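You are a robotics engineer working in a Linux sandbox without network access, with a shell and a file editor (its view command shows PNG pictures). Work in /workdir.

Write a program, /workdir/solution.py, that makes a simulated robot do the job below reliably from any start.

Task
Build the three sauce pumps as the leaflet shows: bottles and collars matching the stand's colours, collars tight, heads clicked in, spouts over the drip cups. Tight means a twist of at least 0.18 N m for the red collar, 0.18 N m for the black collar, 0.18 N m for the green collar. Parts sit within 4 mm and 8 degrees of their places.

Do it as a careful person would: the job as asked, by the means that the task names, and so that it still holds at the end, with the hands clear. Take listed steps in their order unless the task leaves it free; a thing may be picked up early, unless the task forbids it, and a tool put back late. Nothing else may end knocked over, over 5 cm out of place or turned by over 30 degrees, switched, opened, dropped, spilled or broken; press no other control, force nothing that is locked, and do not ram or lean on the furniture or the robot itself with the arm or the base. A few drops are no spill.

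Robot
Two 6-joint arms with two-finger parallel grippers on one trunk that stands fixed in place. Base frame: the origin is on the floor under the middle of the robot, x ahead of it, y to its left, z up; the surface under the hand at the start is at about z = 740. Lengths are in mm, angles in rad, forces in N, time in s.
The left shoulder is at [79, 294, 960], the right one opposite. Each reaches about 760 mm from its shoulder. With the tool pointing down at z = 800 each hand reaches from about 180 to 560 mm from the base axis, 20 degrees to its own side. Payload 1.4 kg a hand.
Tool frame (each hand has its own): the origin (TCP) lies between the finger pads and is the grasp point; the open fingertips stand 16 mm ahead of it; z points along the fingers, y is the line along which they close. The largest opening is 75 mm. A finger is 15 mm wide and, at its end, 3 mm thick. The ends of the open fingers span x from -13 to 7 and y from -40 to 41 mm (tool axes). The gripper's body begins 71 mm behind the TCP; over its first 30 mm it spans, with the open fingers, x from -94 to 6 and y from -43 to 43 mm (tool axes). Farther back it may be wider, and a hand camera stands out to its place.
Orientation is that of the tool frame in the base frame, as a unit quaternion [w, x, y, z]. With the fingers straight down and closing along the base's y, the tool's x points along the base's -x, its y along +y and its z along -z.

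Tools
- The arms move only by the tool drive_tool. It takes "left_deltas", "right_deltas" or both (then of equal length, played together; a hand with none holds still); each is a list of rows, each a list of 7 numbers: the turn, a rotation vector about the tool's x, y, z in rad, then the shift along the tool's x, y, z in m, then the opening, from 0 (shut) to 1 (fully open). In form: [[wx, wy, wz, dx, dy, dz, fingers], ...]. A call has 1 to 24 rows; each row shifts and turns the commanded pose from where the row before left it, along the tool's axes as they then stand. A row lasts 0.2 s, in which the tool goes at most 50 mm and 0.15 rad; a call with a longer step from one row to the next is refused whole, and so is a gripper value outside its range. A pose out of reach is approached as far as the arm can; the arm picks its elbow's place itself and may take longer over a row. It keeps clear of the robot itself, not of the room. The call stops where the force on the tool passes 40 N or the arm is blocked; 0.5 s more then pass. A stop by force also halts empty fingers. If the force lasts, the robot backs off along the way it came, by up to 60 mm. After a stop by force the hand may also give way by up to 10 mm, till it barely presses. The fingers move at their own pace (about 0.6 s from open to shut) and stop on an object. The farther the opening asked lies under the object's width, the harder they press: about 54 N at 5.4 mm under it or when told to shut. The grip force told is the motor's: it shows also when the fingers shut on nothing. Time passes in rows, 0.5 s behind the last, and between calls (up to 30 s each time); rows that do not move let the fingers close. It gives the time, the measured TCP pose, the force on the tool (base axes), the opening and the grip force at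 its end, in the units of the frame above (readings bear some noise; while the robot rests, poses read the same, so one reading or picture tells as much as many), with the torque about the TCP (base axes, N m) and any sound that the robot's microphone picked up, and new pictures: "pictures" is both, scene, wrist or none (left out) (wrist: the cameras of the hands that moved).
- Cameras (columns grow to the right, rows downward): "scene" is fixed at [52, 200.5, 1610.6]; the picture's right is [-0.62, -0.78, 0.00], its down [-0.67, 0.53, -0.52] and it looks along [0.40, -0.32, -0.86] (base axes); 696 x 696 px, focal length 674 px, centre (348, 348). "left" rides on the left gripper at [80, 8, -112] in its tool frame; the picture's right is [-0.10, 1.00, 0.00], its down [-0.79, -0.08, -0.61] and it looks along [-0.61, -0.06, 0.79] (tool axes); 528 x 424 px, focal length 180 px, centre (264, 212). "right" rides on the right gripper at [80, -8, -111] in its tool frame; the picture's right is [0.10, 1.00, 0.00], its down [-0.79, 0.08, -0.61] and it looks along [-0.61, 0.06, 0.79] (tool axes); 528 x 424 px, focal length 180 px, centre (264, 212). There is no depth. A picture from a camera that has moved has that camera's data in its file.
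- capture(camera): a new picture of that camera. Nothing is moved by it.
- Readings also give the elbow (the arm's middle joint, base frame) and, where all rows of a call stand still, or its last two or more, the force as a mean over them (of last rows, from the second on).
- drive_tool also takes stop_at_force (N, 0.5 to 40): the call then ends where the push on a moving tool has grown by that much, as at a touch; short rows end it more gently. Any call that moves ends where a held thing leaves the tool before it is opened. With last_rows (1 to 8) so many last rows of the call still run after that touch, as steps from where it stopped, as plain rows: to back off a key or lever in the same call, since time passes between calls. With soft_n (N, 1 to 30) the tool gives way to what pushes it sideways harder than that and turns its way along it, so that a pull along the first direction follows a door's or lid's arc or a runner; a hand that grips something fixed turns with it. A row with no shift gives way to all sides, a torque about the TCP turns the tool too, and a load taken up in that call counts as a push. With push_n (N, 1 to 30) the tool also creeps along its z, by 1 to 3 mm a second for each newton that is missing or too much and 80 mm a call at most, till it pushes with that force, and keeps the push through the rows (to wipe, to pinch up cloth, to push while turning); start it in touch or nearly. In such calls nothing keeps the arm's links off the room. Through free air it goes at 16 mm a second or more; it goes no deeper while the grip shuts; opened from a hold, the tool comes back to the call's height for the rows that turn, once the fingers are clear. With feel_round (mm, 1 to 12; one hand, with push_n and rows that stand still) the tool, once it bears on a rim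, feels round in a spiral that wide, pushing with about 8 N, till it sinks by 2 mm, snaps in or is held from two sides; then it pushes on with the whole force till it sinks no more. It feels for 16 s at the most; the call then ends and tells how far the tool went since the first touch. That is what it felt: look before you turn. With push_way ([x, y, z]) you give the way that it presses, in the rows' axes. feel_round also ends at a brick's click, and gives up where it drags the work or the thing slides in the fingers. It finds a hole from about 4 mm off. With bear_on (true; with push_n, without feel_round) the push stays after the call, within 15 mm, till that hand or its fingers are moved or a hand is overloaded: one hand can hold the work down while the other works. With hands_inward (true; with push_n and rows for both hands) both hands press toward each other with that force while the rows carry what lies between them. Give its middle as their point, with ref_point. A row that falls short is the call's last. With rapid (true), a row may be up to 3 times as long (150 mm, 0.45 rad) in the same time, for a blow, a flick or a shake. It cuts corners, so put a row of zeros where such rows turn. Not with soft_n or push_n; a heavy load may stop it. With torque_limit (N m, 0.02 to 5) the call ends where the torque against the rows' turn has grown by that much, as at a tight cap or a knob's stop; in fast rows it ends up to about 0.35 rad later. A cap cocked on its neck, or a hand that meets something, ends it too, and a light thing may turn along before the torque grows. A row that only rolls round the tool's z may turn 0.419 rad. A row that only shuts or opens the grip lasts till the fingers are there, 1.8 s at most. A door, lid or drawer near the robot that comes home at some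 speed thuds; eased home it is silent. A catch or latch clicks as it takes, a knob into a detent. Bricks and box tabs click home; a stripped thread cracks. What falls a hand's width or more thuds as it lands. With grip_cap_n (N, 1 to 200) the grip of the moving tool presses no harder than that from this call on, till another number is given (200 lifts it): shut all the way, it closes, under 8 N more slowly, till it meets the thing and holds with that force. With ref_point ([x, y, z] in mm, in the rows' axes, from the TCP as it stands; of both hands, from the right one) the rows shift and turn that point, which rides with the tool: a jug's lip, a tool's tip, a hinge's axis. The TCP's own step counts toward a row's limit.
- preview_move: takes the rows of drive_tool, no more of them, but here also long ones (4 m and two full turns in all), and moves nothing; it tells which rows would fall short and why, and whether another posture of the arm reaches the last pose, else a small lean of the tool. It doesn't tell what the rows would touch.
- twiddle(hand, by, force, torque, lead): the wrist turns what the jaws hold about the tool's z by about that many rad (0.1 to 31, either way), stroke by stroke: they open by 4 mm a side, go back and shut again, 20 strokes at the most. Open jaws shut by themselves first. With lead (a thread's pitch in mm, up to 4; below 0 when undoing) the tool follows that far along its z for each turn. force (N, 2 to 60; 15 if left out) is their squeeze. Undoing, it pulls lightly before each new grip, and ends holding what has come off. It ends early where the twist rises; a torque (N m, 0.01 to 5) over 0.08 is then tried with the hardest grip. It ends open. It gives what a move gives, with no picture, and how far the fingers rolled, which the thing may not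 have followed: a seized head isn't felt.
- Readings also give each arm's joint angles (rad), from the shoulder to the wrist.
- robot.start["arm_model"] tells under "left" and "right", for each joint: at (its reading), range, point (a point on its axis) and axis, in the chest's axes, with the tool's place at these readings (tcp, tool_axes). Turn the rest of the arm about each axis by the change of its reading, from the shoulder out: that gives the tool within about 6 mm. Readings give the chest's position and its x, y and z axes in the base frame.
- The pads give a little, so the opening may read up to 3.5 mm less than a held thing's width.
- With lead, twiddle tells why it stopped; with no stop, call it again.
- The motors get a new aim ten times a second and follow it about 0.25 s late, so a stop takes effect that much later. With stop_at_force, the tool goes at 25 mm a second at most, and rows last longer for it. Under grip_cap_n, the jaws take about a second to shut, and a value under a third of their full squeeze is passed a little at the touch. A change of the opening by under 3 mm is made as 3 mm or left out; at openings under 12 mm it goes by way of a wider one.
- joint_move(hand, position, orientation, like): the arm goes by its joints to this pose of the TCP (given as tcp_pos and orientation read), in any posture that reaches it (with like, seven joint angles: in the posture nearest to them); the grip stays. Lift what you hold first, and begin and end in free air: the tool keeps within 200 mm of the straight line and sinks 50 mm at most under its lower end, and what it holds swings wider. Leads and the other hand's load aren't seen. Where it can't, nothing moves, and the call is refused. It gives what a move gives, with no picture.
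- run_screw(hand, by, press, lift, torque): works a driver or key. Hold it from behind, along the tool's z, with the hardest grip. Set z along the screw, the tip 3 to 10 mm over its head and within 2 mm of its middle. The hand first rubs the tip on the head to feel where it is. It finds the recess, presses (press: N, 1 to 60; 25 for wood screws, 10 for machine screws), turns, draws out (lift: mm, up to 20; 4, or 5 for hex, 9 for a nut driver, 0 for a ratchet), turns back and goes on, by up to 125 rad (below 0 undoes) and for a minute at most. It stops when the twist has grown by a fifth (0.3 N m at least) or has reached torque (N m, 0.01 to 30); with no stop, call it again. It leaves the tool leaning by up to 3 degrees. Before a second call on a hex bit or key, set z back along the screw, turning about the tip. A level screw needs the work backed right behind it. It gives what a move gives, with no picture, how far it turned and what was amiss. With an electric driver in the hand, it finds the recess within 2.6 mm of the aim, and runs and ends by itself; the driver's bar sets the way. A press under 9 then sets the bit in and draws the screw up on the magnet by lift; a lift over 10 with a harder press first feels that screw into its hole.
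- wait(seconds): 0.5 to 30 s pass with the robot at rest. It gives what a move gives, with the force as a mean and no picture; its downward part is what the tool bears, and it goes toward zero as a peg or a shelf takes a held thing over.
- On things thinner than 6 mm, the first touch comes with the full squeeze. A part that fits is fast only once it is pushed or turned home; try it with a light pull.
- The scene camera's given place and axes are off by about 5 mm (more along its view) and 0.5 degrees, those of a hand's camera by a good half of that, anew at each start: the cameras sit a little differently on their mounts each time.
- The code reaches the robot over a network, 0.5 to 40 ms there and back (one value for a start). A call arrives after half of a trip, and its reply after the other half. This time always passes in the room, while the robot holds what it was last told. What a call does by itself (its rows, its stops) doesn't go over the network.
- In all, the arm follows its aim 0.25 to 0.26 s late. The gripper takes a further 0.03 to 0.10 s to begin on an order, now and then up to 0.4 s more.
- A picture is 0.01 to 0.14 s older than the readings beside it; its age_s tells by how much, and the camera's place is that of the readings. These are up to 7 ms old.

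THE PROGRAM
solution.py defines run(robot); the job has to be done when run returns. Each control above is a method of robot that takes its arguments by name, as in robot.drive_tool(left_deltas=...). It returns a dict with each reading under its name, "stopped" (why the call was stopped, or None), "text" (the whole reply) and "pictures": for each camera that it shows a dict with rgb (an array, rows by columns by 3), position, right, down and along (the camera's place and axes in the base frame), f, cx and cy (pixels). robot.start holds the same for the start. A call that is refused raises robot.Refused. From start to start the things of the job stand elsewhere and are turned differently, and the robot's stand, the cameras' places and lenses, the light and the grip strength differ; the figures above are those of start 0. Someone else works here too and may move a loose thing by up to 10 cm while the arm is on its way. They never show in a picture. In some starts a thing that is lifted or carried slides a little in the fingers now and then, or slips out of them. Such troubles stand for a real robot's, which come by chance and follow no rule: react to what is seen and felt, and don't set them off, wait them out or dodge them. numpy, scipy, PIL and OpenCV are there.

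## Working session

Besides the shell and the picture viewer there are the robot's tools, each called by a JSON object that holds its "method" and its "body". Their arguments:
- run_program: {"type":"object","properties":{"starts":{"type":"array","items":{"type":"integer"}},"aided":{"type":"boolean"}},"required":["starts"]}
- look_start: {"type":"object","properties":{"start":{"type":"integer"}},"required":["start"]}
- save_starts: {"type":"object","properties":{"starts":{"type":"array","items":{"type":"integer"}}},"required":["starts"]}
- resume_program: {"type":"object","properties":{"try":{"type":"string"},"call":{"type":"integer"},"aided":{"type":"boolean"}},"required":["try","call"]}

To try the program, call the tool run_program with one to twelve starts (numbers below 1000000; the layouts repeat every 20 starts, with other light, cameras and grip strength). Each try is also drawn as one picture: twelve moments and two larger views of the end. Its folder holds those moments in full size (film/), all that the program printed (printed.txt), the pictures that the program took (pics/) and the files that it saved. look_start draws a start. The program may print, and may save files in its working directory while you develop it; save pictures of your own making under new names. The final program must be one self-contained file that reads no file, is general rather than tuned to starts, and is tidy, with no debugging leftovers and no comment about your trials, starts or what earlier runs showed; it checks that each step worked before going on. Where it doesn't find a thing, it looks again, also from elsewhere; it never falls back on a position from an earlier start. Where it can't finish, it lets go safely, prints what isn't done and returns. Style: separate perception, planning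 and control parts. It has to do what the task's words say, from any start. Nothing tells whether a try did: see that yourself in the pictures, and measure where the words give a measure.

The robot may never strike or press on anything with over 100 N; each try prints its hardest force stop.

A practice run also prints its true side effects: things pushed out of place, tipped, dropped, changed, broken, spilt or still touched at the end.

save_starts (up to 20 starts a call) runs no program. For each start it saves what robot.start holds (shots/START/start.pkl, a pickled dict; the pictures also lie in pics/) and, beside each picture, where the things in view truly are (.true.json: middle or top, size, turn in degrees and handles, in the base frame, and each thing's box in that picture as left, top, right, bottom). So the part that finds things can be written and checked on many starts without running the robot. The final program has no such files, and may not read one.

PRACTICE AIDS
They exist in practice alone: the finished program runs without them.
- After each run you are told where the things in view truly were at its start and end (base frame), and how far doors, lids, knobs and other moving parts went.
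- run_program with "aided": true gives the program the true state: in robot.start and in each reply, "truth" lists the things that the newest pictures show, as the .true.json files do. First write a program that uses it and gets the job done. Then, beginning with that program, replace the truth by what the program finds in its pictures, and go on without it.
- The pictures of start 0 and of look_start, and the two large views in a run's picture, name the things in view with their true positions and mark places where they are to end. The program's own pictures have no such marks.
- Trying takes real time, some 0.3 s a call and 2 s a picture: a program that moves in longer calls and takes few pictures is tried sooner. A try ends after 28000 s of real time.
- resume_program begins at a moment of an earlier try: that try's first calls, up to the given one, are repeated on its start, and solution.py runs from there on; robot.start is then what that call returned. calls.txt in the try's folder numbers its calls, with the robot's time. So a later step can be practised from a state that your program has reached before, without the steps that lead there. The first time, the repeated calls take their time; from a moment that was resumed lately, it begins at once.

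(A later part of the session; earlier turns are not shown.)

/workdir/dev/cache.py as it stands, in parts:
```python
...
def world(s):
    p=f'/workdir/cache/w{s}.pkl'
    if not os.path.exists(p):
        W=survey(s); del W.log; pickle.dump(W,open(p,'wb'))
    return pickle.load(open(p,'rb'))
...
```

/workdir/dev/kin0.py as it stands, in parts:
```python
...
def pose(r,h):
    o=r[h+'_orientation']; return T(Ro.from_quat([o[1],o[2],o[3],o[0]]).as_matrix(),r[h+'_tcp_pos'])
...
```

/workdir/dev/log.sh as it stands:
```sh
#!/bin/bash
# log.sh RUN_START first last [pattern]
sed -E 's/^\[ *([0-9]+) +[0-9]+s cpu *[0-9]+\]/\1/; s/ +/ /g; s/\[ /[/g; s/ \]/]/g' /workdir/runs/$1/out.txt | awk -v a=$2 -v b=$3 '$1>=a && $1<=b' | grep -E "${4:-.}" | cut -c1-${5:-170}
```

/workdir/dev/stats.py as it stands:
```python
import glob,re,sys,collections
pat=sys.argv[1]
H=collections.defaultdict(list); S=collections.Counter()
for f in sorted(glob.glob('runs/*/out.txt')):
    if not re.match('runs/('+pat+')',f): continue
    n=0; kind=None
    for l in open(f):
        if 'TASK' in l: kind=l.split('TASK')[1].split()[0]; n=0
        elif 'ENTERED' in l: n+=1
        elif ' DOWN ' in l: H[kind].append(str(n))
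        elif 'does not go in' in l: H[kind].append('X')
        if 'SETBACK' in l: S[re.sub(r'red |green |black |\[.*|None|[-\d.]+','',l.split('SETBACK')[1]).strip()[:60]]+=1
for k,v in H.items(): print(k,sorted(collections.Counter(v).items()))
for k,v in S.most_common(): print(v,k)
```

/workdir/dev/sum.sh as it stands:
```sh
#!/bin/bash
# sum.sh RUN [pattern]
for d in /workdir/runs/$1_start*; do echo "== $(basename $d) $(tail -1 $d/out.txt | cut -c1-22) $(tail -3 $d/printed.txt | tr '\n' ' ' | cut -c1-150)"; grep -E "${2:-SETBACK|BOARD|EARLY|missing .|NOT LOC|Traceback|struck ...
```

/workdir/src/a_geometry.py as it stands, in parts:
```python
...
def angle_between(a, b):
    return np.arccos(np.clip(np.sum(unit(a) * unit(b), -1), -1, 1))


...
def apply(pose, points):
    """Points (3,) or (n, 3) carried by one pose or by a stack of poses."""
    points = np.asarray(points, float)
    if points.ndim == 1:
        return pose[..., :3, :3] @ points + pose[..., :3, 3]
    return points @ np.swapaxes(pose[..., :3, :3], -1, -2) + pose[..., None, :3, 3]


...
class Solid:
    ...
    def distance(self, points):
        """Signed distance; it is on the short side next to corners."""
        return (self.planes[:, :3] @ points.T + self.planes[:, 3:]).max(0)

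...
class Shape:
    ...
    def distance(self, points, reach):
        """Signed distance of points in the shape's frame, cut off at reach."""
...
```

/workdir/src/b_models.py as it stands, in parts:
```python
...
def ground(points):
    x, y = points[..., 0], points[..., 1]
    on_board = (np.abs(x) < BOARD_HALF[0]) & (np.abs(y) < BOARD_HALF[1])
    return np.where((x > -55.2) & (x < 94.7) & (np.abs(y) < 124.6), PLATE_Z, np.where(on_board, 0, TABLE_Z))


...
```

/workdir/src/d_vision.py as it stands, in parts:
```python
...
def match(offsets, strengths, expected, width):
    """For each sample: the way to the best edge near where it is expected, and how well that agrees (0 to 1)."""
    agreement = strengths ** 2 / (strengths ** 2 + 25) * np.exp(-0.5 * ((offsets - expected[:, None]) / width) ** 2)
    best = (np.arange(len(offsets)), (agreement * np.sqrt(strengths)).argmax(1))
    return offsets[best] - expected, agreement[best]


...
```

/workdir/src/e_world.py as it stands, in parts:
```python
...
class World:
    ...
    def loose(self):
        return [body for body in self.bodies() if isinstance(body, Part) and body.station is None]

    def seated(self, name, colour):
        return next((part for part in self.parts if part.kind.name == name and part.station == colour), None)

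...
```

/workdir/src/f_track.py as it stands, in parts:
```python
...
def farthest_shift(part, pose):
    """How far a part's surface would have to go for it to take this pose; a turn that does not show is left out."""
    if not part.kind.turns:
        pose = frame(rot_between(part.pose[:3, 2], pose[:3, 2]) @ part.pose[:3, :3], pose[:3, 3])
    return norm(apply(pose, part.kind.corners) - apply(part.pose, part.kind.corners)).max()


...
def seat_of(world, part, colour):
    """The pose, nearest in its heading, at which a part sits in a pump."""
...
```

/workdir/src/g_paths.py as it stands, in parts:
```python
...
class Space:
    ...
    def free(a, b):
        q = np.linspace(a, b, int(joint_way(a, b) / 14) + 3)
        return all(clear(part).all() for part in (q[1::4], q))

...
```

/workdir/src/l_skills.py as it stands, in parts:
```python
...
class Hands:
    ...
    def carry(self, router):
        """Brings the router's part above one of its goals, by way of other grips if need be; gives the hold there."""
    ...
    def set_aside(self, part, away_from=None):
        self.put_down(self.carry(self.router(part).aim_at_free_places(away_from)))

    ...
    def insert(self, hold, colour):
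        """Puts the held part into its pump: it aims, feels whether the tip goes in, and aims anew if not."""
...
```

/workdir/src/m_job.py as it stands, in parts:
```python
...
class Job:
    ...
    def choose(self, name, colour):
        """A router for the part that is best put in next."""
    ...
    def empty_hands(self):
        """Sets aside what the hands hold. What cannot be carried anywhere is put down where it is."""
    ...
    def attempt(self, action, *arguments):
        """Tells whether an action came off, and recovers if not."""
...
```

```bash
cd /workdir; dev/log.sh 042_start16 60 127 'TASK|PLAN|refit|truth|in hand|slip|miss|ENTERED|sits|shut|SETB|found|at grip' 200; echo; dev/log.sh 042_start2 52 82 'TASK|PLAN|refit|truth|in hand|slip|miss|ENTERED|sits|shut|SETB|found|at grip' 200; echo;  dev/log.sh 042_start8 125 195 'TASK|PLAN|refit|truth|in hand|slip|miss|ENTERED|sits|shut|SETB|found|at grip' 200
```

```text
61 shut 41.9 44.6 9.6
62 in hand drip cup [0.31 0.25 -0.05 -0.21 -0.08 -0.14]
64 slip? 41 0.49 40 0.55 2.49
64 PLAN leave drip cup [-132.9 290.93 52.02] 0.18 r(-12,-80,29 w43 tilt10)
66 slip? 42 0.51 41 0.6 1.13
68 miss [-1.17 -0.26 1.4] [-0.11 -0.17]
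70 miss [-1.26 -0.1 -0.99] [0.01 -0.15]
72 miss [-1.42 0.15 -2.18] [0.1 -0.17]
74 miss [0.87 0.36 -1.42] [-0.04 -0.18]
75 ENTERED 0.33 of 3.0 from [-0.3 0.9 3.58] | true-est [1.63 0.57 4.83] tilt 3 (est 0) yaw 75.0 age 1
81 sits? drip cup [1.13 -0.34 0.] -0.08 67 0.47 free 0.79 [3.66 -7.16 0. 1.53 1.14 0.92] | true-est [-1.13 0.34 2.5] tilt 6 (est 0) yaw 71.0 age 0
85 sits? drip cup [0.07 -0.44 0.] -0.31 81 0.5 free 0.72 [3.93 -5.35 0. 1.7 1.33 1.69] | true-est [-0.07 0.44 2.5] tilt 6 (est 0) yaw 71.0 age 0
85 SETBACK the drip cup does not sit right [-10.17 -79.79 19.13]
98 refit drip cup [0.13 0.11 0.02 -0.23 -0.14 0.36] 151 0.75
98 refit drip cup [-0.53 -0.74 -0.1 -0.13 0.03 0.17] 224 0.7
98 refit head [0. -0.3 0.19 0.04 -0.07 0.01] 258 0.86
98 refit head [-0.2 0.19 0.82 0.11 -0.16 0.57] 194 0.67
98 SEARCHED [-10.17 -79.79 19.13] missing
98 TASK drip cup green place
98 PLAN take drip cup [-10.3 -79.77 19.3] 0.43 r(-13,-80,31 w45 tilt16) r(-13,-80,29 w45 tilt10)
102 refit drip cup [0.95 -0.47 0.07 0.61 0.08 -0.38] 68 0.71
102 truth | true-est [-1.31 -0.31 1.08] tilt 6 (est 8) yaw 71.0 age 0
105 refit drip cup [-0.61 0.46 -0.04 0.99 -0.12 -0.88] 43 0.61
105 at grip [-0.64 -0.04 0.07 2.36 1.12 -2.05] [-3.6 -0.9 1.3]
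108 shut 43.0 44.6 12.0
109 in hand drip cup [-0.43 -0.1 0.08 0.32 0.22 0.2]
111 slip? 41 0.39 45 0.58 3.94
111 PLAN leave drip cup [-8.4 -80.08 59.61] 0.16 r(-13,-80,30 w43 tilt10)
113 slip? 41 0.34 43 0.56 3.44
113 in hand drip cup [0.04 -4.69 -0. 0.61 0.32 2.48]
113 in hand drip cup [0.54 0.03 -0.05 0.37 -0.09 0.25]
113 PLAN leave drip cup [-10.41 -79.05 43.62] 0.19 r(-12,-80,33 w43 tilt5)
115 slip? 44 0.46 43 0.49 0.32
117 miss [0.96 -0.44 0.28] [0.16 0.22]
120 ENTERED 6.7 of 3.0 from [0.53 0.92 5.28] | true-est [-1.4 0.45 18.2] tilt 8 (est 0) yaw 72.0 age 3
126 sits? drip cup [-1.01 0.64 0.] -0.01 76 0.58 free 0.72 [6.25 12.09 0.02 -3.8 1.27 4.04] | true-est [-0.99 0.36 2.5] tilt 8 (est 0) yaw 72.0 age 0
126 TASK drip cup black place
126 PLAN take drip cup [-124.96 59.77 10.09] 0.31 r(-126,61,22 w45 tilt10) r(-13,0,29 w45 tilt10)

55 refit drip cup [0.78 1.37 0.25 -0.15 0.18 -0.52] 72 0.84
55 truth | true-est [-0.5 -0.05 0.22] tilt 18 (est 17) yaw 157.0 age 0
58 refit drip cup [-0.77 0.07 -0.24 0.36 0.04 -0.71] 36 0.88
58 at grip [-1.14 0.29 -0.3 0.87 -0.58 -3.04] [-0.5 0.4 2.5]
61 shut 41.8 44.6 13.9
62 in hand drip cup [0.22 -0.21 0.08 -0.84 0.02 -0.58]
64 slip? 32 0.78 32 0.81 0.82
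64 PLAN leave drip cup [-174.81 201.94 45.82] 0.7 r(-10,-81,29 w43 tilt20)
66 slip? 32 0.45 43 0.71 6.19
68 miss [0.23 0.52 -0.18] [0.21 -0.32]
69 ENTERED -1.77 of 3.0 from [0.52 0.23 4.82] | true-est [0.46 -1.58 0.73] tilt 8 (est 0) yaw -105.0 age 1
75 sits? drip cup [-0.01 -0.96 0.] 120.06 74 0.57 free 0.77 [-10.92 3.6 -0.04 -0.93 -3.67 2.94] | true-est [0.01 -1.04 3.5] tilt 9 (est 0) yaw -105.0 age 0
80 sits? drip cup [0.87 -1.31 0.] 120.59 92 0.4 free 0.66 [-8.12 0.39 -0.01 -0.61 -2.52 2.58] | true-est [-0.87 -0.69 3.5] tilt 9 (est 0) yaw -105.0 age 0
80 SETBACK the drip cup does not sit right [-10.67 -82.42 19.98]

128 refit drip cup [-0.88 2.6 -0.56 -3.12 -0.39 -0.4] 81 0.72
128 truth | true-est [0.22 1.36 -1.41] tilt 26 (est 31) yaw -86.0 age 0
131 refit drip cup [-1.11 0.95 -0.67 1.02 -0.5 1.38] 48 0.53
131 at grip [-1.25 0.56 -0.8 1.88 0.42 1.33] [0. 0.7 1.6]
134 shut 42.9 44.6 12.6
135 in hand drip cup [-0.08 0.23 0.03 0.19 -0.35 0.15]
137 slip? 43 0.71 43 0.74 0.32
137 PLAN leave drip cup [-166.2 228.71 53.77] 0.36 r(-12,-79,29 w44 tilt20)
140 slip? 45 0.54 44 0.6 0.59
142 miss [0.29 -0.29 -0.43] [0.12 0.05]
143 ENTERED 0.46 of 3.0 from [0.24 0.33 4.57] | true-est [4.2 0.27 4.96] tilt 4 (est 0) yaw 113.0 age 1
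149 sits? drip cup [0.46 -0.23 0.] -12.01 79 0.35 free 0.64 [-0.1 -7.85 0.01 2.53 -0.12 2.57] | true-est [1.54 -0.77 2.5] tilt 7 (est 0) yaw 113.0 age 0
154 sits? drip cup [0.7 -0.51 0.] -12.11 79 0.33 free 0.65 [-1.14 -7.54 -0.01 2.36 -0.34 2.28] | true-est [1.3 -0.49 2.5] tilt 7 (est 0) yaw 113.0 age 0
154 SETBACK the drip cup does not sit right [-9.25 -80.66 19.69]
168 refit drip cup [0.09 0.07 -0.01 -0.29 0.1 -0.26] 184 0.68
168 refit drip cup [-0.02 -0.82 0.01 0.2 0.09 -0.08] 221 0.72
168 refit head [-0.06 -0.07 -0.08 0. -0.08 -0.43] 264 0.81
168 refit head [0.1 0.06 -0.18 -0.21 -0.03 -0.16] 338 0.77
168 refit spring [0.04 -0.04 0. -0.03 -0.15 -0.23] 139 0.68
168 SEARCHED [-9.25 -80.66 19.69] missing
168 TASK drip cup green place
168 PLAN take drip cup [-9.04 -80.56 19.62] 0.46 r(-12,-81,31 w45 tilt18) r(-13,-80,29 w45 tilt10)
172 refit drip cup [-0.54 0.3 -0.08 -0.17 -0.19 0.27] 79 0.71
172 truth | true-est [0.22 -0.24 0.11] tilt 7 (est 8) yaw 113.0 age 0
175 refit drip cup [0.33 0.34 0.04 1.2 0.26 -1.21] 46 0.55
175 at grip [0.18 0.08 0.37 1.9 1.68 -1.29] [-2.3 0.3 1.3]
178 shut 42.2 44.6 15.7
179 in hand drip cup [0.56 0.13 -0.1 1.51 -0.73 1.12]
181 slip? 39 0.59 39 0.64 0.55
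181 PLAN leave drip cup [-8.96 -80.05 60.35] 0.23 r(-10,-79,31 w43 tilt10)
183 slip? 43 0.58 44 0.63 0.73
185 miss [-0.47 -0.45 -0.06] [-0.02 0.32]
187 ENTERED 3.32 of 3.0 from [0.41 -0.51 4.94] | true-est [-0.45 0.09 10.82] tilt 8 (est 0) yaw 108.0 age 2
193 sits? drip cup [-1.09 -0.02 0.] 0.34 83 0.6 free 0.64 [0.23 10.79 -0.01 -2.38 0.04 2.92] | true-est [0.09 0.02 2.5] tilt 8 (est 0) yaw 107.0 age 0
193 TASK drip cup black place
193 PLAN take drip cup [-125.01 60.23 9.64] 0.32 r(-125,62,21 w45 tilt10) r(-13,0,29 w45 tilt10)
```

```bash
cd /workdir; cat > /tmp/t.py <<'E'
import sys,re,glob
from collections import defaultdict
D=defaultdict(list)
for f in sorted(glob.glob('/workdir/runs/04[02]_start*/out.txt')):
    L=[' '.join(l.split(']',1)[1].split()) for l in open(f) if l.startswith('[')]
    for i,l in enumerate(L):
        m=re.match(r'truth \| true-est \[(.*)\] tilt (\d+) \(est (\d+)\)',l)
        if m:
            k=re.match(r'refit (.*?) \[',L[i-1]).group(1).split()[-1]
            D[k].append((int(m.group(2)),int(m.group(3))))
for k,v in D.items():
    print(k,len(v),'level-true errs',sorted(abs(e-t) for t,e in v if t in(0,180)),'\n   other',[x for x in v if x[0] not in (0,180)])
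E
python /tmp/t.py; dev/log.sh 042_start16 50 61 'TASK|PLAN|refit|truth|in hand|slip|miss|ENTERED|sits|shut|SETB|at grip' 200
```

```text
spring 71 level-true errs [0, 0, 0, 0, 0, 0, 0, 0, 0, 0, 0, 0, 0, 0, 0, 0, 0, 0, 0, 0, 0, 0, 0, 0, 0, 0, 0, 0, 0, 0, 0, 0, 0, 0, 0, 0, 0, 0, 0, 1, 1, 2, 2, 2, 2, 2, 2, 2, 2, 3, 3, 3, 17, 79, 80, 90, 90, 160, 160, 164, 180] 
   other [(90, 90), (90, 90), (90, 90), (90, 90), (70, 94), (70, 96), (70, 96), (90, 90), (2, 1), (77, 91)]
cup 65 level-true errs [0, 0, 0, 0, 0, 0, 0, 0, 0, 0, 0, 0, 0, 0, 0, 0, 0, 0, 0, 0, 0, 0, 0, 0, 0, 0, 0, 0, 0, 0, 0, 0, 0, 0, 0, 0, 0, 1, 1, 2, 2, 2, 3, 3, 4, 5] 
   other [(7, 8), (5, 7), (18, 17), (26, 30), (7, 7), (23, 27), (19, 21), (27, 31), (28, 29), (21, 22), (6, 8), (14, 15), (20, 22), (18, 17), (9, 11), (33, 34), (28, 29), (26, 31), (7, 8)]
bottle 68 level-true errs [0, 0, 0, 0, 0, 0, 0, 0, 0, 0, 0, 0, 0, 0, 0, 0, 0, 0, 0, 0, 0, 0, 0, 0, 0, 0, 0, 0, 0, 0, 0, 0, 0, 0, 0, 0, 0, 0, 0, 0, 0, 0, 1, 1, 1, 1, 1, 1, 1, 1, 1, 2, 2, 2, 2, 2, 2, 2, 2, 3, 3, 178] 
   other [(90, 90), (90, 89), (16, 16), (90, 91), (90, 90), (90, 90)]
tube 87 level-true errs [0, 0, 0, 0, 0, 0, 0, 1, 2, 2, 2] 
   other [(82, 83), (82, 83), (82, 82), (82, 82), (166, 164), (82, 83), (82, 83), (78, 78), (83, 84), (83, 83), (82, 83), (82, 83), (89, 89), (82, 83), (83, 83), (83, 83), (6, 6), (83, 83), (89, 89), (89, 90), (82, 83), (83, 83), (82, 83), (87, 86), (89, 89), (83, 83), (83, 83), (89, 89), (89, 89), (82, 83), (87, 88), (83, 82), (76, 76), (82, 83), (77, 81), (77, 80), (82, 83), (91, 91), (82, 83), (82, 83), (82, 83), (89, 89), (78, 77), (82, 83), (82, 83), (90, 87), (83, 83), (83, 83), (82, 82), (78, 78), (83, 82), (82, 82), (89, 90), (96, 95), (96, 96), (90, 90), (82, 83), (83, 83), (82, 83), (83, 83), (82, 83), (83, 82), (83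, 83), (83, 83), (77, 77), (77, 77), (82, 83), (82, 83), (82, 83), (82, 83), (83, 83), (82, 83), (89, 91), (82, 83), (83, 83), (82, 83)]
collar 57 level-true errs [0, 0, 0, 0, 0, 0, 0, 0, 0, 0, 0, 0, 0, 0, 0, 0, 0, 0, 0, 0, 0, 0, 0, 0, 0, 0, 0, 0, 0, 0, 0, 0, 0, 0, 0, 0, 0, 0, 0, 0, 0, 0, 0, 0, 0, 0, 1, 3, 4, 5] 
   other [(16, 17), (18, 18), (20, 19), (20, 18), (18, 18), (22, 23), (22, 23)]
head 80 level-true errs [90, 90] 
   other [(90, 91), (90, 90), (90, 90), (91, 90), (90, 90), (90, 90), (90, 90), (90, 88), (90, 90), (90, 90), (90, 92), (90, 90), (90, 90), (90, 90), (90, 90), (90, 90), (90, 90), (90, 90), (90, 90), (90, 90), (90, 90), (90, 90), (90, 90), (90, 90), (90, 90), (90, 90), (90, 90), (90, 3), (90, 90), (90, 90), (90, 90), (90, 90), (90, 90), (90, 90), (90, 90), (90, 90), (78, 77), (90, 90), (90, 90), (90, 90), (90, 90), (90, 75), (90, 88), (90, 90), (90, 88), (90, 88), (90, 90), (90, 90), (3, 4), (90, 87), (93, 90), (90, 92), (90, 90), (90, 90), (90, 90), (90, 82), (90, 83), (90, 85), (4, 90), (89, 87), (90, 90), (2, 90), (90, 90), (90, 90), (90, 90), (90, 90), (90, 90), (90, 90), (90, 91), (90, 90), (90, 90), (90, 90), (90, 90), (90, 90), (92, 90), (90, 90), (90, 90), (90, 90)]
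51 SURVEY leaflet [180.85 -119.1 -9.27] missing
51 TASK drip cup green place
51 PLAN take drip cup [-132.74 291.77 10.23] 0.31 r(-134,293,22 w45 tilt10) r(-13,-80,29 w45 tilt10)
55 refit drip cup [1.48 1.19 0. -1.76 1.45 2.14] 45 0.72
55 truth | true-est [1.51 -1.22 -2.37] tilt 0 (est 2) yaw 35.0 age 0
58 refit drip cup [-0.32 1.62 0.06 0.47 -0.56 -2.15] 44 0.63
58 at grip [-0.15 1.65 0.25 0.09 -1.23 -2.48] [-2.1 -2.3 0.5]
61 shut 41.9 44.6 9.6
```

```bash
cd /workdir; dev/e <<'E'
sub('f_detect','''def fit_part(views, part, scene, turn, way, widths):
    """The best fit near the part's pose; one at rest is preferred to a free one that is hardly better."""
''','''def may_lean(kind, pose, scene):
    """Whether a part at this pose is near a step in the ground, or near something that could prop it up."""
    skin, props = apply(pose, kind.skin), [body for body in scene if body is not FIXTURE[0]]
    return np.ptp(ground(skin)) > 0 or min(body.distance(skin, 6).min() for body in props) < 5


def fit_part(views, part, scene, turn, way, widths):
    """The best fit near the part's pose; one at rest is preferred to a free one that is hardly better."""
''')
sub('f_detect','''    level.support += 0.03
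    return max(free, level, key=lambda fit: fit.support)
''','''    bias = 0.03 if may_lean(part.kind, level.pose, scene) else 0.12
    level.support += 0.03
    return level if level.support + bias - 0.03 >= free.support else free
''')
E
dev/log.sh 042_start18 985 1125 'TASK|PLAN|refit|truth|in hand|slip|miss|ENTERED|sits|shut|SETB|at grip|rim|steer|seated|depth' 170; grep -n "def aim_at_free_places" -A42 src/h_grasps.py
```

```text
986 TASK head red fasten
989 steer [-0.21 0.29 -0.36] 87 0.64
991 steer [-0.67 -1.98 0.1] 102 0.62
994 shut 26.6 28.0 42.9
995 steer [0.32 0.59 0.18] 94 0.61
997 steer [-0.13 0.25 0.08] 99 0.53
1004 TASK head black place
1004 PLAN take head [-36.92 -413.97 0.06] 6.42 r(-22,-378,14 w28 tilt36) r(55,-10,171 w28 tilt60)
1008 refit head [0.07 0.06 -0.96 -0.22 0.18 0.22] 128 0.66
1008 truth | true-est [96.14 132.79 9.71] tilt 90 (est 90) yaw -173.0 age 0
1011 refit head [-0. -0.16 -0.33 -0.08 -1.25 -0.4] 45 0.4
1011 at grip [0.11 -0.05 -0. 2.99 -4.27 -0.15] [1.9 1.2 3.6]
1014 shut 26.2 28.0 44.1
1015 in hand head [-0.25 0.07 0.26 1.05 0.02 0.69]
1017 slip? 49 0.51 49 0.53 2.88
1017 PLAN leave head [-37.72 -418.7 41.96] 9.98 r(-115,261,25 w27 tilt36) r(-120,269,25 w28 tilt36) r(53,-11,163 w28 tilt60)
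1020 slip? 37 0.38 37 0.43 1.88
1029 refit head [-0. -0.08 0.34 0.76 -1.26 0.1] 59 0.71
1029 PLAN take head [-96.68 298.27 9.99] 4.58 r(-117,269,25 w28 tilt36) r(53,-11,163 w28 tilt60)
1034 refit head [0.03 0.03 -0.34 0.64 -0.25 0.11] 85 0.73
1034 truth | true-est [124.05 -171.02 172.9] tilt 2 (est 90) yaw -141.0 age 64
1037 refit head [-0.7 -0.7 -0.75 -0.3 0.24 0.68] 82 0.63
1037 at grip [-0.81 -0.65 -0.36 -4.68 0.63 -0.47] [-2.2 -2.1 1.2]
1040 shut 26.6 28.0 43.3
1041 in hand head [-0.17 -0.18 0.01 -0.81 0.08 -0.52]
1043 slip? 84 0.6 84 0.63 0.32
1043 PLAN leave head [-95.89 298.39 52.52] 1.56 r(53,-11,163 w28 tilt60)
1046 slip? 70 0.47 79 0.48 0.74
1048 steer [0.65 -0.01 -0.12] 77 0.5
1048 seated spring [0.46 0.02 -0.09] 10 0.28
1048 seated black bottle [-0.02 -0. -0.06] 11 0.67
1048 seated black collar [-0.06 -0.01 0.08] 36 0.48
1048 seated tube [0.07 -0. -0.03] 27 0.51
1050 steer [1.47 -0.14 0.35] 68 0.4
1050 miss [-3.11 1.5 -2.28] [0.71 0.11]
1052 steer [-1.04 -0.2 -1.64] 67 0.4
1052 miss [1.51 -1.37 2.23] [0.14 0.09]
1054 steer [0.22 0.21 1.14] 72 0.42
1054 miss [0.4 -0.84 -0.23] [0.35 0.2]
1056 steer [0.03 0.01 0.04] 70 0.4
1056 miss [0.52 -0.03 -0.2] [-0.06 0.11]
1058 ENTERED 1.6 of 22.9 from [0.52 0.04 4.8] | true-est [-8.76 57.2 -21.57] tilt 2 (est 2) yaw -92.0 age 61
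1059 steer [-0.72 0.04 -0.29] 58 0.49
1059 on rim at [3.5 5.52 -1.34]
1059 slip? 77 0.42 77 0.46 0.73
1062 steer [0.2 0.02 0.27] 66 0.43
1062 miss [0.09 -0.32 -1.76] [0.53 -0.11]
1063 ENTERED 1.26 of 22.9 from [-1.52 -3.36 1.74] | true-est [-4.56 61.94 -22.41] tilt 2 (est 2) yaw -92.0 age 66
1064 steer [-0.24 -0.02 -0.38] 65 0.42
1064 on rim at [-1.08 0.08 -0.88]
1064 slip? 74 0.45 75 0.47 1.02
1067 steer [0.21 0.31 1.88] 65 0.41
1067 miss [-0.16 0.63 -1.8] [0.3 -0.14]
1069 steer [-0.73 -0.02 -0.69] 63 0.45
1069 miss [0.27 -1.04 -0.81] [0.3 0.43]
1071 steer [0.02 -0.06 -0.28] 65 0.44
1071 miss [-0.7 -1.63 0.09] [-0.04 0.2]
1073 steer [0.01 -0. 0.05] 65 0.43
1073 miss [-0.47 -0.25 -0.19] [-0.29 0.23]
1074 ENTERED 1.66 of 22.9 from [-1.65 -3.5 3.31] | true-est [-5.31 62.72 -23.41] tilt 0 (est 1) yaw -92.0 age 1
1075 steer [0.17 -0.07 -0.41] 64 0.42
1075 on rim at [-0.3 0.25 -1.25]
1075 slip? 69 0.46 74 0.48 0.91
1078 steer [0.32 0.08 0.68] 69 0.42
1078 miss [-0.86 -0.51 -1.17] [0.14 0.18]
1080 steer [-0.08 -0.15 -0.79] 69 0.43
1080 miss [0.33 -0.27 2.19] [-0.05 0.16]
1082 ENTERED 1.22 of 22.9 from [-0.89 -4.36 5.69] | true-est [-5.28 62.65 -24.16] tilt 0 (est 1) yaw -92.0 age 2
1083 steer [-0.01 0. -0.05] 64 0.39
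1083 on rim at [-0.3 0.49 -1.17]
1083 slip? 69 0.47 74 0.47 0.97
1086 steer [0.22 0.1 0.76] 65 0.42
1086 miss [-0.11 0.74 -1.58] [-0.15 -0.16]
1088 steer [0.01 -0.05 -0.27] 62 0.41
1088 miss [0.26 -0.91 1.76] [-0.09 0.12]
1090 steer [-0.05 -0.06 -0.38] 67 0.45
1090 miss [-0.25 0.24 0.14] [-0.17 0.17]
1091 ENTERED 1.07 of 22.9 from [-1.39 -4.45 3.64] | true-est [-4.23 63.17 -24.24] tilt 0 (est 1) yaw -92.0 age 1
1092 steer [0.61 -0.03 0.28] 61 0.42
1092 on rim at [-1.83 -0.21 -1.35]
1092 slip? 73 0.44 77 0.46 0.94
1095 steer [-0.57 -0.05 -0.63] 64 0.45
1095 miss [0.99 -0.1 0.48] [0.32 0.38]
1097 steer [0.24 0.15 1.03] 65 0.41
1097 miss [-0.98 -0.87 -2.25] [0.01 0.45]
1099 steer [0.54 -0.11 -0.19] 62 0.42
1099 miss [-0.26 -1.24 -0.33] [-0.23 0.13]
1101 steer [-0.36 -0.07 -0.64] 64 0.44
1101 miss [0.19 -1.08 0.6] [-0.33 0.16]
1103 ENTERED 1.54 of 22.9 from [-0.52 -5.79 4.1] | true-est [-4.9 64.39 -23.83] tilt 0 (est 2) yaw -92.0 age 2
1104 steer [-0.12 -0.02 -0.36] 58 0.42
1104 on rim at [-0.28 -1.17 -1.18]
1104 slip? 70 0.49 76 0.48 1.08
1106 PLAN leave head [31.31 14.61 190.73] 0.43 r(-119,242,25 w28 tilt36)
1109 slip? 85 0.59 85 0.62 0.21
1119 refit head [-0.85 -0.57 0.05 0.13 -0.82 1.79] 72 0.74
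1119 SETBACK the head does not go in None
1120 TASK head black place
1120 PLAN take head [-97.57 273.12 11.68] 4.84 r(-119,245,27 w28 tilt35) r(47,-9,163 w28 tilt60)
1124 refit head [0.85 0.49 -0.16 0.57 0.49 -1.64] 89 0.74
1124 truth | true-est [124. -192.6 136.96] tilt 0 (est 90) yaw -92.0 age 0
431:    def aim_at_free_places(self, away_from=None):
432-        """Takes for its goals the free places on the near half of the board, those near a point aside."""
433-        self.goals = [place for place in self.free_places(90, 20)
434-                      if away_from is None or norm(place.pose[:3, 3] - away_from) > 130][:50]
435-        return self
436-
437-    def cost_of_taking(self):
438-        """What it costs to lift the part from where it lies, wherever it is to go."""
439-        berth = berth_of(self.part)
440-        self.goals = [berth]
441-        return self._search(self.grips, self.world.arms, berth, 150)[0] / 2
442-
443-    def _leads_out(self, hold):
444-        """Whether the hand, once it has lifted the part, can get it out into the open."""
445-        arm = copy.copy(hold.arm)
446-        arm.held, arm.in_hand, arm.opening = self.part, inverse(hold.tool) @ hold.part_pose, hold.width
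447-        arm.q = arm.readings_for(shift(hold.part_way) @ hold.tool)
448-        return bool(plan_path(Space(arm, self.bodies), HOME))
449-
450-    def plan_taking(self):
451-        """The cost and the holds, taking and leaving by turns, from where the part lies."""
452-        berth = berth_of(self.part)
453-        for _ in range(4):
454-            cost, holds = self._plan(self.grips, self.world.arms, berth)
455-            if cost >= AWKWARD_COST:
456-                cost, holds = min((cost, holds), self._snatch(berth), key=lambda plan: plan[0])
457-            if not holds or self._leads_out(holds[0]):
458-                return cost, holds
459-            P('  dead end', describe(holds[0]))  #dbg
460-            self.dead_ends.append(holds[0].tool)
461-            self.tables.clear()
462-        return NO_WAY, []
463-
464-    def plan_leaving(self, arm):
465-        """The same for a part that the arm holds already. If the fingers are in the way, it is let go from higher up."""
466-        held = Grips(inverse(arm.in_hand)[None], np.array([arm.opening + 1]), np.zeros(1), arm.site[None])
467-        plan = self._plan(held, [arm], None)
468-        places = self.goals if self.goals[0].open else self.stops
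469-        for rise in (6, 14, 30):
470-            if not plan[1]:
471-                places += [replace(place, pose=shift(rise * EZ) @ place.pose, cost=place.cost + rise / 2)
472-                           for place in self.free_places(40, 20 if self.goals[0].open else 125)]
473-                plan = self._search(held, [arm], None, 200)
```

```bash
cd /workdir; python dev/stats.py 042 | cut -c1-260; python dev/stats.py 040 | cut -c1-260 | head -8
```

```text
drip [('1', 39)]
bottle [('1', 35), ('4', 1)]
tube [('1', 35)]
collar [('1', 26), ('2', 7)]
spring [('1', 26), ('2', 4), ('X', 1)]
head [('1', 29), ('2', 1), ('X', 4)]
26 no free way
18 the spring is not where it was
7 out of reach
7 no spring can be taken
5 the fingers have missed the spring
4 the head does not go in
3 the drip cup does not sit right
3 the head is not clicked in with its spout over the cup
2 the tube is not where it was
1 stopped in row  (right hand): the force on the tool passed i
1 the spring does not go in
1 the head is not where it was
1 the head has left the hand
1 the collar is not where it was
1 the tube has left the hand
1 the bottle is not where it was
drip [('1', 24)]
bottle [('1', 20)]
tube [('1', 20)]
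collar [('1', 13), ('2', 5), ('3', 1)]
spring [('1', 16), ('2', 1), ('3', 1), ('X', 2)]
head [('1', 13), ('3', 2), ('4', 2), ('X', 1)]
25 no way for the spring
12 no spring can be taken
```

```bash
cd /workdir; for d in runs/04[02]_start*; do grep -a -B60 "head does not go in" $d/out.txt | grep -a -E "on rim|PLAN leave head|ENTERED" | sed -E 's/^\[ *([0-9]+) +[0-9]+s cpu *[0-9]+\]/\1/; s/ +/ /g; s/\| true-est//' | cut -c1-110 | sed "s/^/$(basename $d) /" ; done | tail -50; dev/sum.sh 042 'not clicked|head does not|out of reach' 100 | cut -c1-140
```

```text
040_start6 1381 on rim at [-0.17 1.91 -2.5 ]
040_start6 1392 ENTERED 1.41 of 22.9 from [-1.71 -2.92 3.67]  [-0.43 -3.2 3.4 ] tilt 4 (est 3) yaw -132.0 age 2
040_start6 1393 on rim at [-0.08 -1.39 -1.37]
040_start6 1404 ENTERED 2.77 of 22.9 from [-1.42 0.71 3.54]  [-0.63 -4.26 5.76] tilt 4 (est 3) yaw -133.0 age 2
040_start6 1405 on rim at [-0. 3.02 -2.71]
040_start6 1415 ENTERED 1.45 of 22.9 from [-1.32 0.29 2.48]  [-0.5 -3.67 2.64] tilt 4 (est 2) yaw -132.0 age 1
040_start6 1416 on rim at [-1.3 1.61 -1.65]
040_start6 1418 PLAN leave head [ 31.15 -59.69 189.59] 1.1 r(-34,234,25 w28 tilt26)
042_start10 1207 ENTERED 1.63 of 22.9 from [-0.94 -1.44 -0.49]  [ 2.66 -6.48 1.34] tilt 5 (est 0) yaw -152.0 age 1
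042_start10 1208 on rim at [-0.56 -0.71 -2.2 ]
042_start10 1215 ENTERED 2.07 of 22.9 from [-0.69 -0.41 3.28]  [ 1.86 -6.29 5.29] tilt 3 (est 3) yaw -152.0 age 2
042_start10 1216 on rim at [ 0.46 1.5 -2.16]
042_start10 1227 ENTERED 2.52 of 22.9 from [-0.31 -0.77 2.9 ]  [ 1.67 -6.01 5.68] tilt 3 (est 3) yaw -152.0 age 2
042_start10 1228 on rim at [ 0.05 1.42 -2.44]
042_start10 1239 ENTERED 2.0 of 22.9 from [-1.07 -1.15 4.21]  [ 1.62 -6.3 6.12] tilt 3 (est 3) yaw -152.0 age 2
042_start10 1240 on rim at [-0.08 0.86 -2.03]
042_start10 1246 ENTERED 1.74 of 22.9 from [-0.58 -1.83 2.71]  [ 1.19 -6.3 4.34] tilt 3 (est 2) yaw -152.0 age 1
042_start10 1247 on rim at [ 0.36 -0.61 -2.08]
042_start10 1249 PLAN leave head [ 40.32 -55.04 190.26] 0.79 r(-106,263,26 w27 tilt27)
042_start16 939 ENTERED 1.28 of 22.9 from [-0.07 -1.17 2.37]  [ 0.01 -0.87 2.25] tilt 10 (est 2) yaw -133.0 age 1
042_start16 940 on rim at [ 0.26 0.65 -1.58]
042_start16 950 ENTERED 0.63 of 22.9 from [-0.45 -0.91 2.14]  [ 0.58 -0.27 0.45] tilt 9 (est 2) yaw -133.0 age 1
042_start16 951 on rim at [-0.55 0.23 -0.49]
042_start16 957 ENTERED 0.78 of 22.9 from [-0.12 -1.78 3.92]  [ 0.09 -0.79 2.65] tilt 9 (est 2) yaw -133.0 age 1
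042_start16 958 on rim at [-0.07 -0.32 -0.91]
042_start16 968 ENTERED 0.19 of 22.9 from [-0.54 -2.66 3.22]  [-0.4 0.26 0.77] tilt 9 (est 2) yaw -133.0 age 1
042_start16 969 on rim at [-0.27 -1.51 -0.39]
042_start16 979 ENTERED 0.81 of 22.9 from [0.37 0.29 3.6 ]  [-0.11 -0.37 2.65] tilt 9 (est 2) yaw -133.0 age 1
042_start16 980 on rim at [-0.18 1.49 -1.07]
042_start16 982 PLAN leave head [ 33. -60.32 190.19] 0.36 r(-136,287,28 w28 tilt16)
042_start18 1063 ENTERED 1.26 of 22.9 from [-1.52 -3.36 1.74]  [ -4.56 61.94 -22.41] tilt 2 (est 2) yaw -92.0 age 66
042_start18 1064 on rim at [-1.08 0.08 -0.88]
042_start18 1074 ENTERED 1.66 of 22.9 from [-1.65 -3.5 3.31]  [ -5.31 62.72 -23.41] tilt 0 (est 1) yaw -92.0 age 1
042_start18 1075 on rim at [-0.3 0.25 -1.25]
042_start18 1082 ENTERED 1.22 of 22.9 from [-0.89 -4.36 5.69]  [ -5.28 62.65 -24.16] tilt 0 (est 1) yaw -92.0 age 2
042_start18 1083 on rim at [-0.3 0.49 -1.17]
042_start18 1091 ENTERED 1.07 of 22.9 from [-1.39 -4.45 3.64]  [ -4.23 63.17 -24.24] tilt 0 (est 1) yaw -92.0 age 1
042_start18 1092 on rim at [-1.83 -0.21 -1.35]
042_start18 1103 ENTERED 1.54 of 22.9 from [-0.52 -5.79 4.1 ]  [ -4.9 64.39 -23.83] tilt 0 (est 2) yaw -92.0 age 2
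042_start18 1104 on rim at [-0.28 -1.17 -1.18]
042_start18 1106 PLAN leave head [ 31.31 14.61 190.73] 0.43 r(-119,242,25 w28 tilt36)
042_start4 840 ENTERED 1.64 of 22.9 from [-1.14 -3.14 2.83]  [-5.69 -1.03 5.71] tilt 4 (est 2) yaw -151.0 age 1
042_start4 841 on rim at [ 0.13 -0.38 -1.24]
042_start4 852 ENTERED 2.34 of 22.9 from [-0.89 -1.93 4.37]  [-4.96 -2.31 7.63] tilt 3 (est 3) yaw -151.0 age 2
042_start4 853 on rim at [ 0.12 1.65 -1.1 ]
042_start4 864 ENTERED 2.18 of 22.9 from [-0.65 -2.67 3.73]  [-4.56 -1.71 7.33] tilt 3 (est 3) yaw -151.0 age 2
042_start4 865 on rim at [ 1.73 1.52 -1.23]
042_start4 876 ENTERED 2.05 of 22.9 from [-1.06 -2.91 3.54]  [-4.85 -1.47 7.19] tilt 3 (est 3) yaw -151.0 age 2
042_start4 877 on rim at [ 0.35 0.98 -1.03]
042_start4 879 PLAN leave head [ 37.74 101.31 185.79] 0.44 r(-107,202,25 w27 tilt27)
== 042_start0 [ 999  1400s cpu 157]  Not done: the spring of the black pump. Not done: the head of the black pump. 
100 SETBACK out of reach None
73 drive_tool {'grip_cap_n': 25} |  stops so far: 1, the hardest at 40 N stopped in row 1 (right hand): the force on the tool passed its lim
== 042_start10 [1318  1617s cpu 204]  All three pumps are built. 
1262 SETBACK the head does not go in None
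== 042_start11 [ 349   546s cpu 221]  Not done: the head of the red pump. Not done: the head of the black pump. Not done: the head of the gr
== 042_start13 [1021  1277s cpu 122]  All three pumps are built. 
697 SETBACK out of reach None
869 drive_tool {} |  stopped in row 4 (right hand): the held thing left the tool; the commanded pose is now the measured one
== 042_start15 [1041  1321s cpu 122]  All three pumps are built. 
857 SETBACK out of reach None
943 SETBACK out of reach None
== 042_start16 [1045  1271s cpu 150]  All three pumps are built. 
994 SETBACK the head does not go in None
== 042_start17 [1126  1552s cpu 220]  Not done: the spring of the green pump. Not done: the head of the green pump. 
957 SETBACK out of reach None
1017 SETBACK out of reach None
== 042_start18 [1255  1644s cpu 205]  All three pumps are built. 
1119 SETBACK the head does not go in None
== 042_start2 [1010  1238s cpu 162]  All three pumps are built. 
855 SETBACK the head is not clicked in with its spout over the cup None
336 drive_tool {} |  stopped in row 21 (right hand): the held thing left the tool; the commanded pose is now the measured one
== 042_start3 [1239  1580s cpu 209]  /workdir/dev/dbg.py:33: RuntimeWarning: invalid value encountered in arccos   t=h.tool; return f"{h.arm
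1096 SETBACK the head is not clicked in with its spout over the cup None
1115 SETBACK out of reach None
== 042_start4 [1067  1320s cpu 125]  All three pumps are built. 
890 SETBACK the head does not go in None
941 SETBACK the head is not clicked in with its spout over the cup None
== 042_start8 [1161  1628s cpu 244]  Not done: the spring of the green pump. Not done: the head of the green pump. 
```

```bash
cd /workdir; dev/e <<'E'
sub('f_detect','''    bias = 0.03 if may_lean(part.kind, level.pose, scene) else 0.12
    level.support += 0.03
    return level if level.support + bias - 0.03 >= free.support else free
''','''    level.support += 0.03
    return free if free.support > level.support + (0 if may_lean(part.kind, level.pose, scene) else 0.09) else level
''')
sub('f_track','''    if free.good and free.support > seated.support + 0.15 and farthest_shift(part, free.pose) > FITTINGS[name].snug:
''','''    astray = free.support > seated.support + 0.15 and farthest_shift(part, free.pose) > FITTINGS[name].snug
    on_ring = part.kind is CUP and angle_between(free.pose[:3, 2], EZ) > 4 * DEG and free.pose[2, 3] > seat[2, 3] + 0.4
    if free.good and (astray or on_ring):
''')
sub('m_job','''        if part is None:
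            self.hands.insert(self.hands.carry(self.choose(name, colour)), colour)
''','''        if part is None:
            self.level_cups()
            self.hands.insert(self.hands.carry(self.choose(name, colour)), colour)
''')
sub('m_job','''    def do(self, name, colour):
''','''    def level_cups(self):
        """A cup that lies askew on its ring turns in the fingers as they shut, so it is first put down on the flat."""
        for part in self.world.loose():
            if part.kind is CUP and ground(part.middle) == PLATE_Z:
                self.empty_hands()
                self.hands.set_aside(part)

    def do(self, name, colour):
''')
E
grep -n "def free_places" -A32 src/h_grasps.py; cat dev/det.py | head -60
```

```text
294:    def free_places(self, count, farthest=125):
295-        """Berths on the board at which the part may be put down."""
296-        rests = [up for up in self.kind.rests if up[2] > -0.9 or self.kind.turns == 1]
297-        rests = [up for up in rests if up[2] < 0.9 or self.kind.name not in ("tube", "head")]
298-        if self.kind.name == "collar" or self.kind.name == "bottle" and self.part.pose[2, 2] > 0.7:
299-            rests = rests[:1]
300-        spots = np.c_[self.random.uniform((-135, -335), (farthest, 335), (1500, 2)), np.zeros(1500)]
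301-        spots = spots[ground(spots) == 0]
302-        turns = rot_about(EZ, self.random.uniform(0, 2 * np.pi, len(spots))) @ np.array(
303-            [rot_between(up, EZ) if up[2] > -0.9 else rot(np.pi * EX) for up in rests])[np.arange(len(spots)) % len(rests)]
304-        poses = frame(turns, spots - turns @ self.kind.shape.centre)
305-        corners = apply(poses, self.kind.corners)
306-        poses = shift(-corners[..., 2].min(1)[:, None] * EZ) @ poses
307-        poses = poses[(np.abs(corners[..., :2]) < BOARD_HALF - 8).all((1, 2))]
308-        outline = apply(poses, self.kind.skin[::4])
309-        room = np.minimum.reduce([body.distance(outline.reshape(-1, 3), 40) for body in self.bodies[1:]])
310-        room = room.reshape(len(poses), -1).min(1)
311-        unsteady = 1.5 * (poses[:, 2, 2] < -0.9) + 2.5 * (poses[:, 2, 2] < 0.9) * (self.kind is SPRING)
312-        return [Berth(poses[k], cost=0.02 * (40 - room[k]) + unsteady[k], open=True)
313-                for k in np.argsort(-room * self.random.uniform(0.6, 1, len(room)))[:count] if room[k] > 8]
314-
315-    def _cheapest(self, grips, arms, first):
316-        """The cheapest chain of (table, grip, each grip's cost elsewhere) as far as the tables know, and its cost."""
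317-        def lowest(entries):
318-            costs = np.array([cost for cost, _ in entries])
319-            return costs.min(0), [entries[k][1] for k in costs.argmin(0)]
320-
321-        def onward(arm, table_of, stop_costs):
322-            entries = [(table_of(goal).best(), (goal, None)) for goal in self.goals]
323-            entries += [(table_of(stop).best() + cost, (stop, rest)) for stop, (cost, rest) in stop_costs.items()]
324-            return lowest(entries)
325-
326-        def leaving(berth, ahead):
from plan import *
from cache import world
from dv import truth
np.set_printoptions(precision=2,suppress=True,linewidth=200)
def fixed(s):
    V=world(s)
    for v in V.views:
        for b in v.robot:
            if not hasattr(b.shape,'screens') or not hasattr(b.shape,'ridges'): b.shape.screens=getattr(b.shape,'screens',[]); b.shape.finish()
    return V
def run(s):
    V=fixed(s); W=World(V.base_pose); W.arms=V.arms; views=V.views[1:]; W.obstacles=[find_leaflet(V.views)]; T=truth(s); out=[]; t0=time.time()
    find_missing(W,views,WORK_LOW,WORK_HIGH,['bottle']); W.obstacles+=find_heaps(W,V.views,ROOM_LOW,ROOM_HIGH); find_missing(W,views,WORK_LOW,WORK_HIGH)
    for k in set(W.missing()): out.append(f'{s:2d} MISSING {k}; rejected '+'; '.join(f'{p.kind} {p.middle.round(0)} {p.debug[0]:.2f} {p.debug[1]:.2f}' for p in [p for p in W.rejected if p.kind.material==k.material][:3]))
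    for p in W.parts:
        c=[x for x in T if p.kind.name.split()[-1] in x['name'] and p.kind.colour in x['name']]
        x=min(c,key=lambda x:norm(x['centre']-p.middle)) if c else None
        tilt=np.degrees(angle_between(p.pose[:3,2],EZ)); err=norm(x['centre']-p.middle) if x else 99
        if p.kind==SPRING: tilt=min(tilt,180-tilt)
        if (err<3 and abs(tilt-x['tilt'])<6) or (err>40 and p.debug[0]>1.6 and (len(c)<3 and p.kind.colour=='' or not c)): continue
        out.append(f"{s:2d} {str(p.kind):13s} {p.middle.round(0)} tilt {tilt:4.0f} | err {err:5.1f} tilt {x['tilt'] if x else -1:3d} of {len(c)} | merit {p.debug[0]:.2f} sup {p.debug[1]:.2f} n {p.debug[2]}")
    pickle.dump([(str(p.kind),p.pose) for p in W.parts]+[('obstacles',W.obstacles)],open(f'/workdir/cache/p{s}.pkl','wb'))
    return '\n'.join(out)
if __name__=='__main__':
    from multiprocessing import Pool
    with Pool(2) as PP:
        for o in PP.imap(run,[int(a) for a in sys.argv[1:]] or range(20)): o and print(o,flush=True)
```

```bash
cd /workdir; dev/e <<'E'
sub('m_job','''            self.level_cups()
''','''            if name == CUP.name:
                self.attempt(self.level_cups)
''')
sub('f_track','''                leeway = max(FITTINGS[name].snug, 3.5)
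                if not world.seated(name, colour) and farthest_shift(part, seat_of(world, part, colour)) < leeway:
''','''                miss = farthest_shift(part, seat_of(world, part, colour))
                if not world.seated(name, colour) and miss < FITTINGS[name].snug:
''')
E
cat dev/cache.py | head -40; sed -n 1,110p src/d_vision.py
```

```text
from replay import *
os.makedirs('/workdir/cache',exist_ok=True)
def world(s):
    p=f'/workdir/cache/w{s}.pkl'
    if not os.path.exists(p):
        W=survey(s); del W.log; pickle.dump(W,open(p,'wb'))
    return pickle.load(open(p,'rb'))
def ortho(views,z=5,res=1.0,box=(-230,260,-470,450),best=3):
    x,y=np.meshgrid(np.arange(box[1],box[0],-res),np.arange(box[3],box[2],-res),indexing='ij'); P=np.stack([x,y,0*x+z],-1)
    ims,ws=[],[]
    for v in views:
        uv,d=v.project(P); m=sample(v.covered(v.robot,4).astype(np.uint8),uv,cv2.INTER_NEAREST)
        w=v.inside(uv,d)*(m==0)*v.focal/np.maximum(d,1)*unit(v.eye-P)[...,2]**3
        ims.append(sample(v.balanced(),uv,cv2.INTER_CUBIC)); ws.append(w)
    ws=np.array(ws)**4+1e-12; return np.clip((np.array(ims)*ws[...,None]).sum(0)/ws.sum(0)[...,None],0,255).astype(np.uint8)
from c_kinematics import *

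# ======================================================================================================================
# Perception: pictures, and fitting models to their edges
# ======================================================================================================================

OPPONENTS = np.array([[1 / 3, 1 / 3, 1 / 3], [1, -1, 0], [0.5, 0.5, -1]], np.float32)
PALETTE = np.array([(150, 150, 150), (125, 92, 70), (190, 40, 35), (70, 145, 55), (45, 43, 42), (185, 150, 40),
                    (205, 205, 198), (150, 150, 150), (205, 203, 192), (0, 0, 0)]) @ OPPONENTS.T


def contrast_tables():
    """For each pair of materials: the change of colour and grain to look for, and how much the opposite change counts."""
    count = len(PALETTE)
    change, opposite = np.zeros((count, count, 4)), np.zeros((count, count))
    for a, b in itertools.product(range(UNKNOWN), repeat=2):
        d = PALETTE[a] - PALETTE[b]
        if norm(d[1:]) > 15:
            brightness = 0.0 if {a, b} & {GREY, COIL} else 0.5 if BLACK in (a, b) else 0.15
            change[a, b, :3] = unit(d * (brightness, 1, 1))
        elif COIL in (a, b):
            change[a, b, 0] = 0.2 * np.sign(d[0])
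        elif abs(d[0]) > 30:
            change[a, b, 0], opposite[a, b] = 0.6 * np.sign(d[0]), 0.5 * (abs(d[0]) < 80)
        else:
            change[a, b, 0], opposite[a, b] = 0.4, 1
        change[a, b, 3] = 0.8 * (int(a == COIL) - int(b == COIL))
    return change, opposite


EDGE_CHANGE, EDGE_OPPOSITE = contrast_tables()


def white_balance(rgb):
    pixels, gain = rgb[::4, ::4].reshape(-1, 3).astype(np.float32), np.ones(3)
    for tolerance in (0.25, 0.12, 0.06):
        balanced = pixels * gain
        level = balanced.mean(1)
        grey = (np.ptp(balanced, axis=1) < tolerance * level) & (level > 80) & (pixels.max(1) < 245)
        if grey.sum() > 50:
            gain = gain / np.median(balanced[grey] / level[grey, None], 0)
    return gain.astype(np.float32)


def grain_of(rgb):
    """Per pixel: the depth of fine lines and specks, such as a coil shows. A plain edge has none."""
    grey, disc = cv2.cvtColor(rgb, cv2.COLOR_RGB2GRAY), cv2.getStructuringElement(cv2.MORPH_ELLIPSE, (5, 5))
    return cv2.morphologyEx(grey, cv2.MORPH_CLOSE, disc) - cv2.morphologyEx(grey, cv2.MORPH_OPEN, disc)


def picture_pose(picture):
    """Where a picture says that its camera is, in the robot's base frame."""
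    u, _, vt = np.linalg.svd(np.c_[picture["right"], picture["down"], picture["along"]])
    return frame(u @ vt, picture["position"])


class View:
    """A picture, its camera's pose, and the parts of the robot that may stand in it."""

    def __init__(self, picture, pose, riders=(), others=()):
        self.rgb, self.pose = np.asarray(picture["rgb"], np.uint8), pose
        self.focal, self.centre = picture["f"], np.array([picture["cx"], picture["cy"]]) - 0.5
        self.size = np.array(self.rgb.shape[1::-1])
        self.gain = white_balance(self.rgb)
        self.riders, self.others = list(riders), list(others)
        self.grain = grain_of(self.rgb)
        self.near_hand = self.covered(self.own_hand, 2)

    @property
    def eye(self):
        return self.pose[:3, 3]

    @property
    def own_hand(self):
        """riders are given in the camera's frame and go with it; others stand in the room."""
        return [Body(b.shape, self.pose @ b.pose) for b in self.riders]

    @property
    def robot(self):
        return self.own_hand + self.others

    def balanced(self):
        return self.rgb * self.gain

    def project(self, points, pose=None):
        local = apply(inverse(self.pose if pose is None else pose), points)
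        return local[..., :2] / np.maximum(local[..., 2:], 1e-3) * self.focal + self.centre, local[..., 2]

    def rays(self, pixels):
        return np.c_[(pixels - self.centre) / self.focal, np.ones(len(pixels))] @ self.pose[:3, :3].T

    def inside(self, pixels, depth, border=3):
        return (depth > 15) & ((pixels > border) & (pixels < self.size - 1 - border)).all(-1)

    def colours(self, pixels):
        """Brightness, red against green, yellow against blue and grain at a table of places."""
        low = np.clip(pixels.min((0, 1)).astype(int) - 3, 0, self.size - 2)
        high = np.clip(pixels.max((0, 1)).astype(int) + 5, low + 2, self.size)
        window = slice(low[1], high[1]), slice(low[0], high[0])
        patch = np.dstack([cv2.transform(self.rgb[window].astype(np.float32), OPPONENTS * self.gain), self.grain[window]])
        return sample(cv2.GaussianBlur(patch, (0, 0), 0.6), pixels - low, cv2.INTER_CUBIC)

    def covered(self, bodies, grow=0):
        """Mask of the pixels in which these bodies stand."""
        mask = np.zeros(self.rgb.shape[:2], np.uint8)
        for body in bodies:
            for solid in body.shape.solids:
                local = in_front(apply(inverse(self.pose) @ body.pose, solid.corners))
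                if len(local) > 2:
                    pixels = np.clip(local[:, :2] / local[:, 2:] * self.focal + self.centre, -1e4, 1e4)
```

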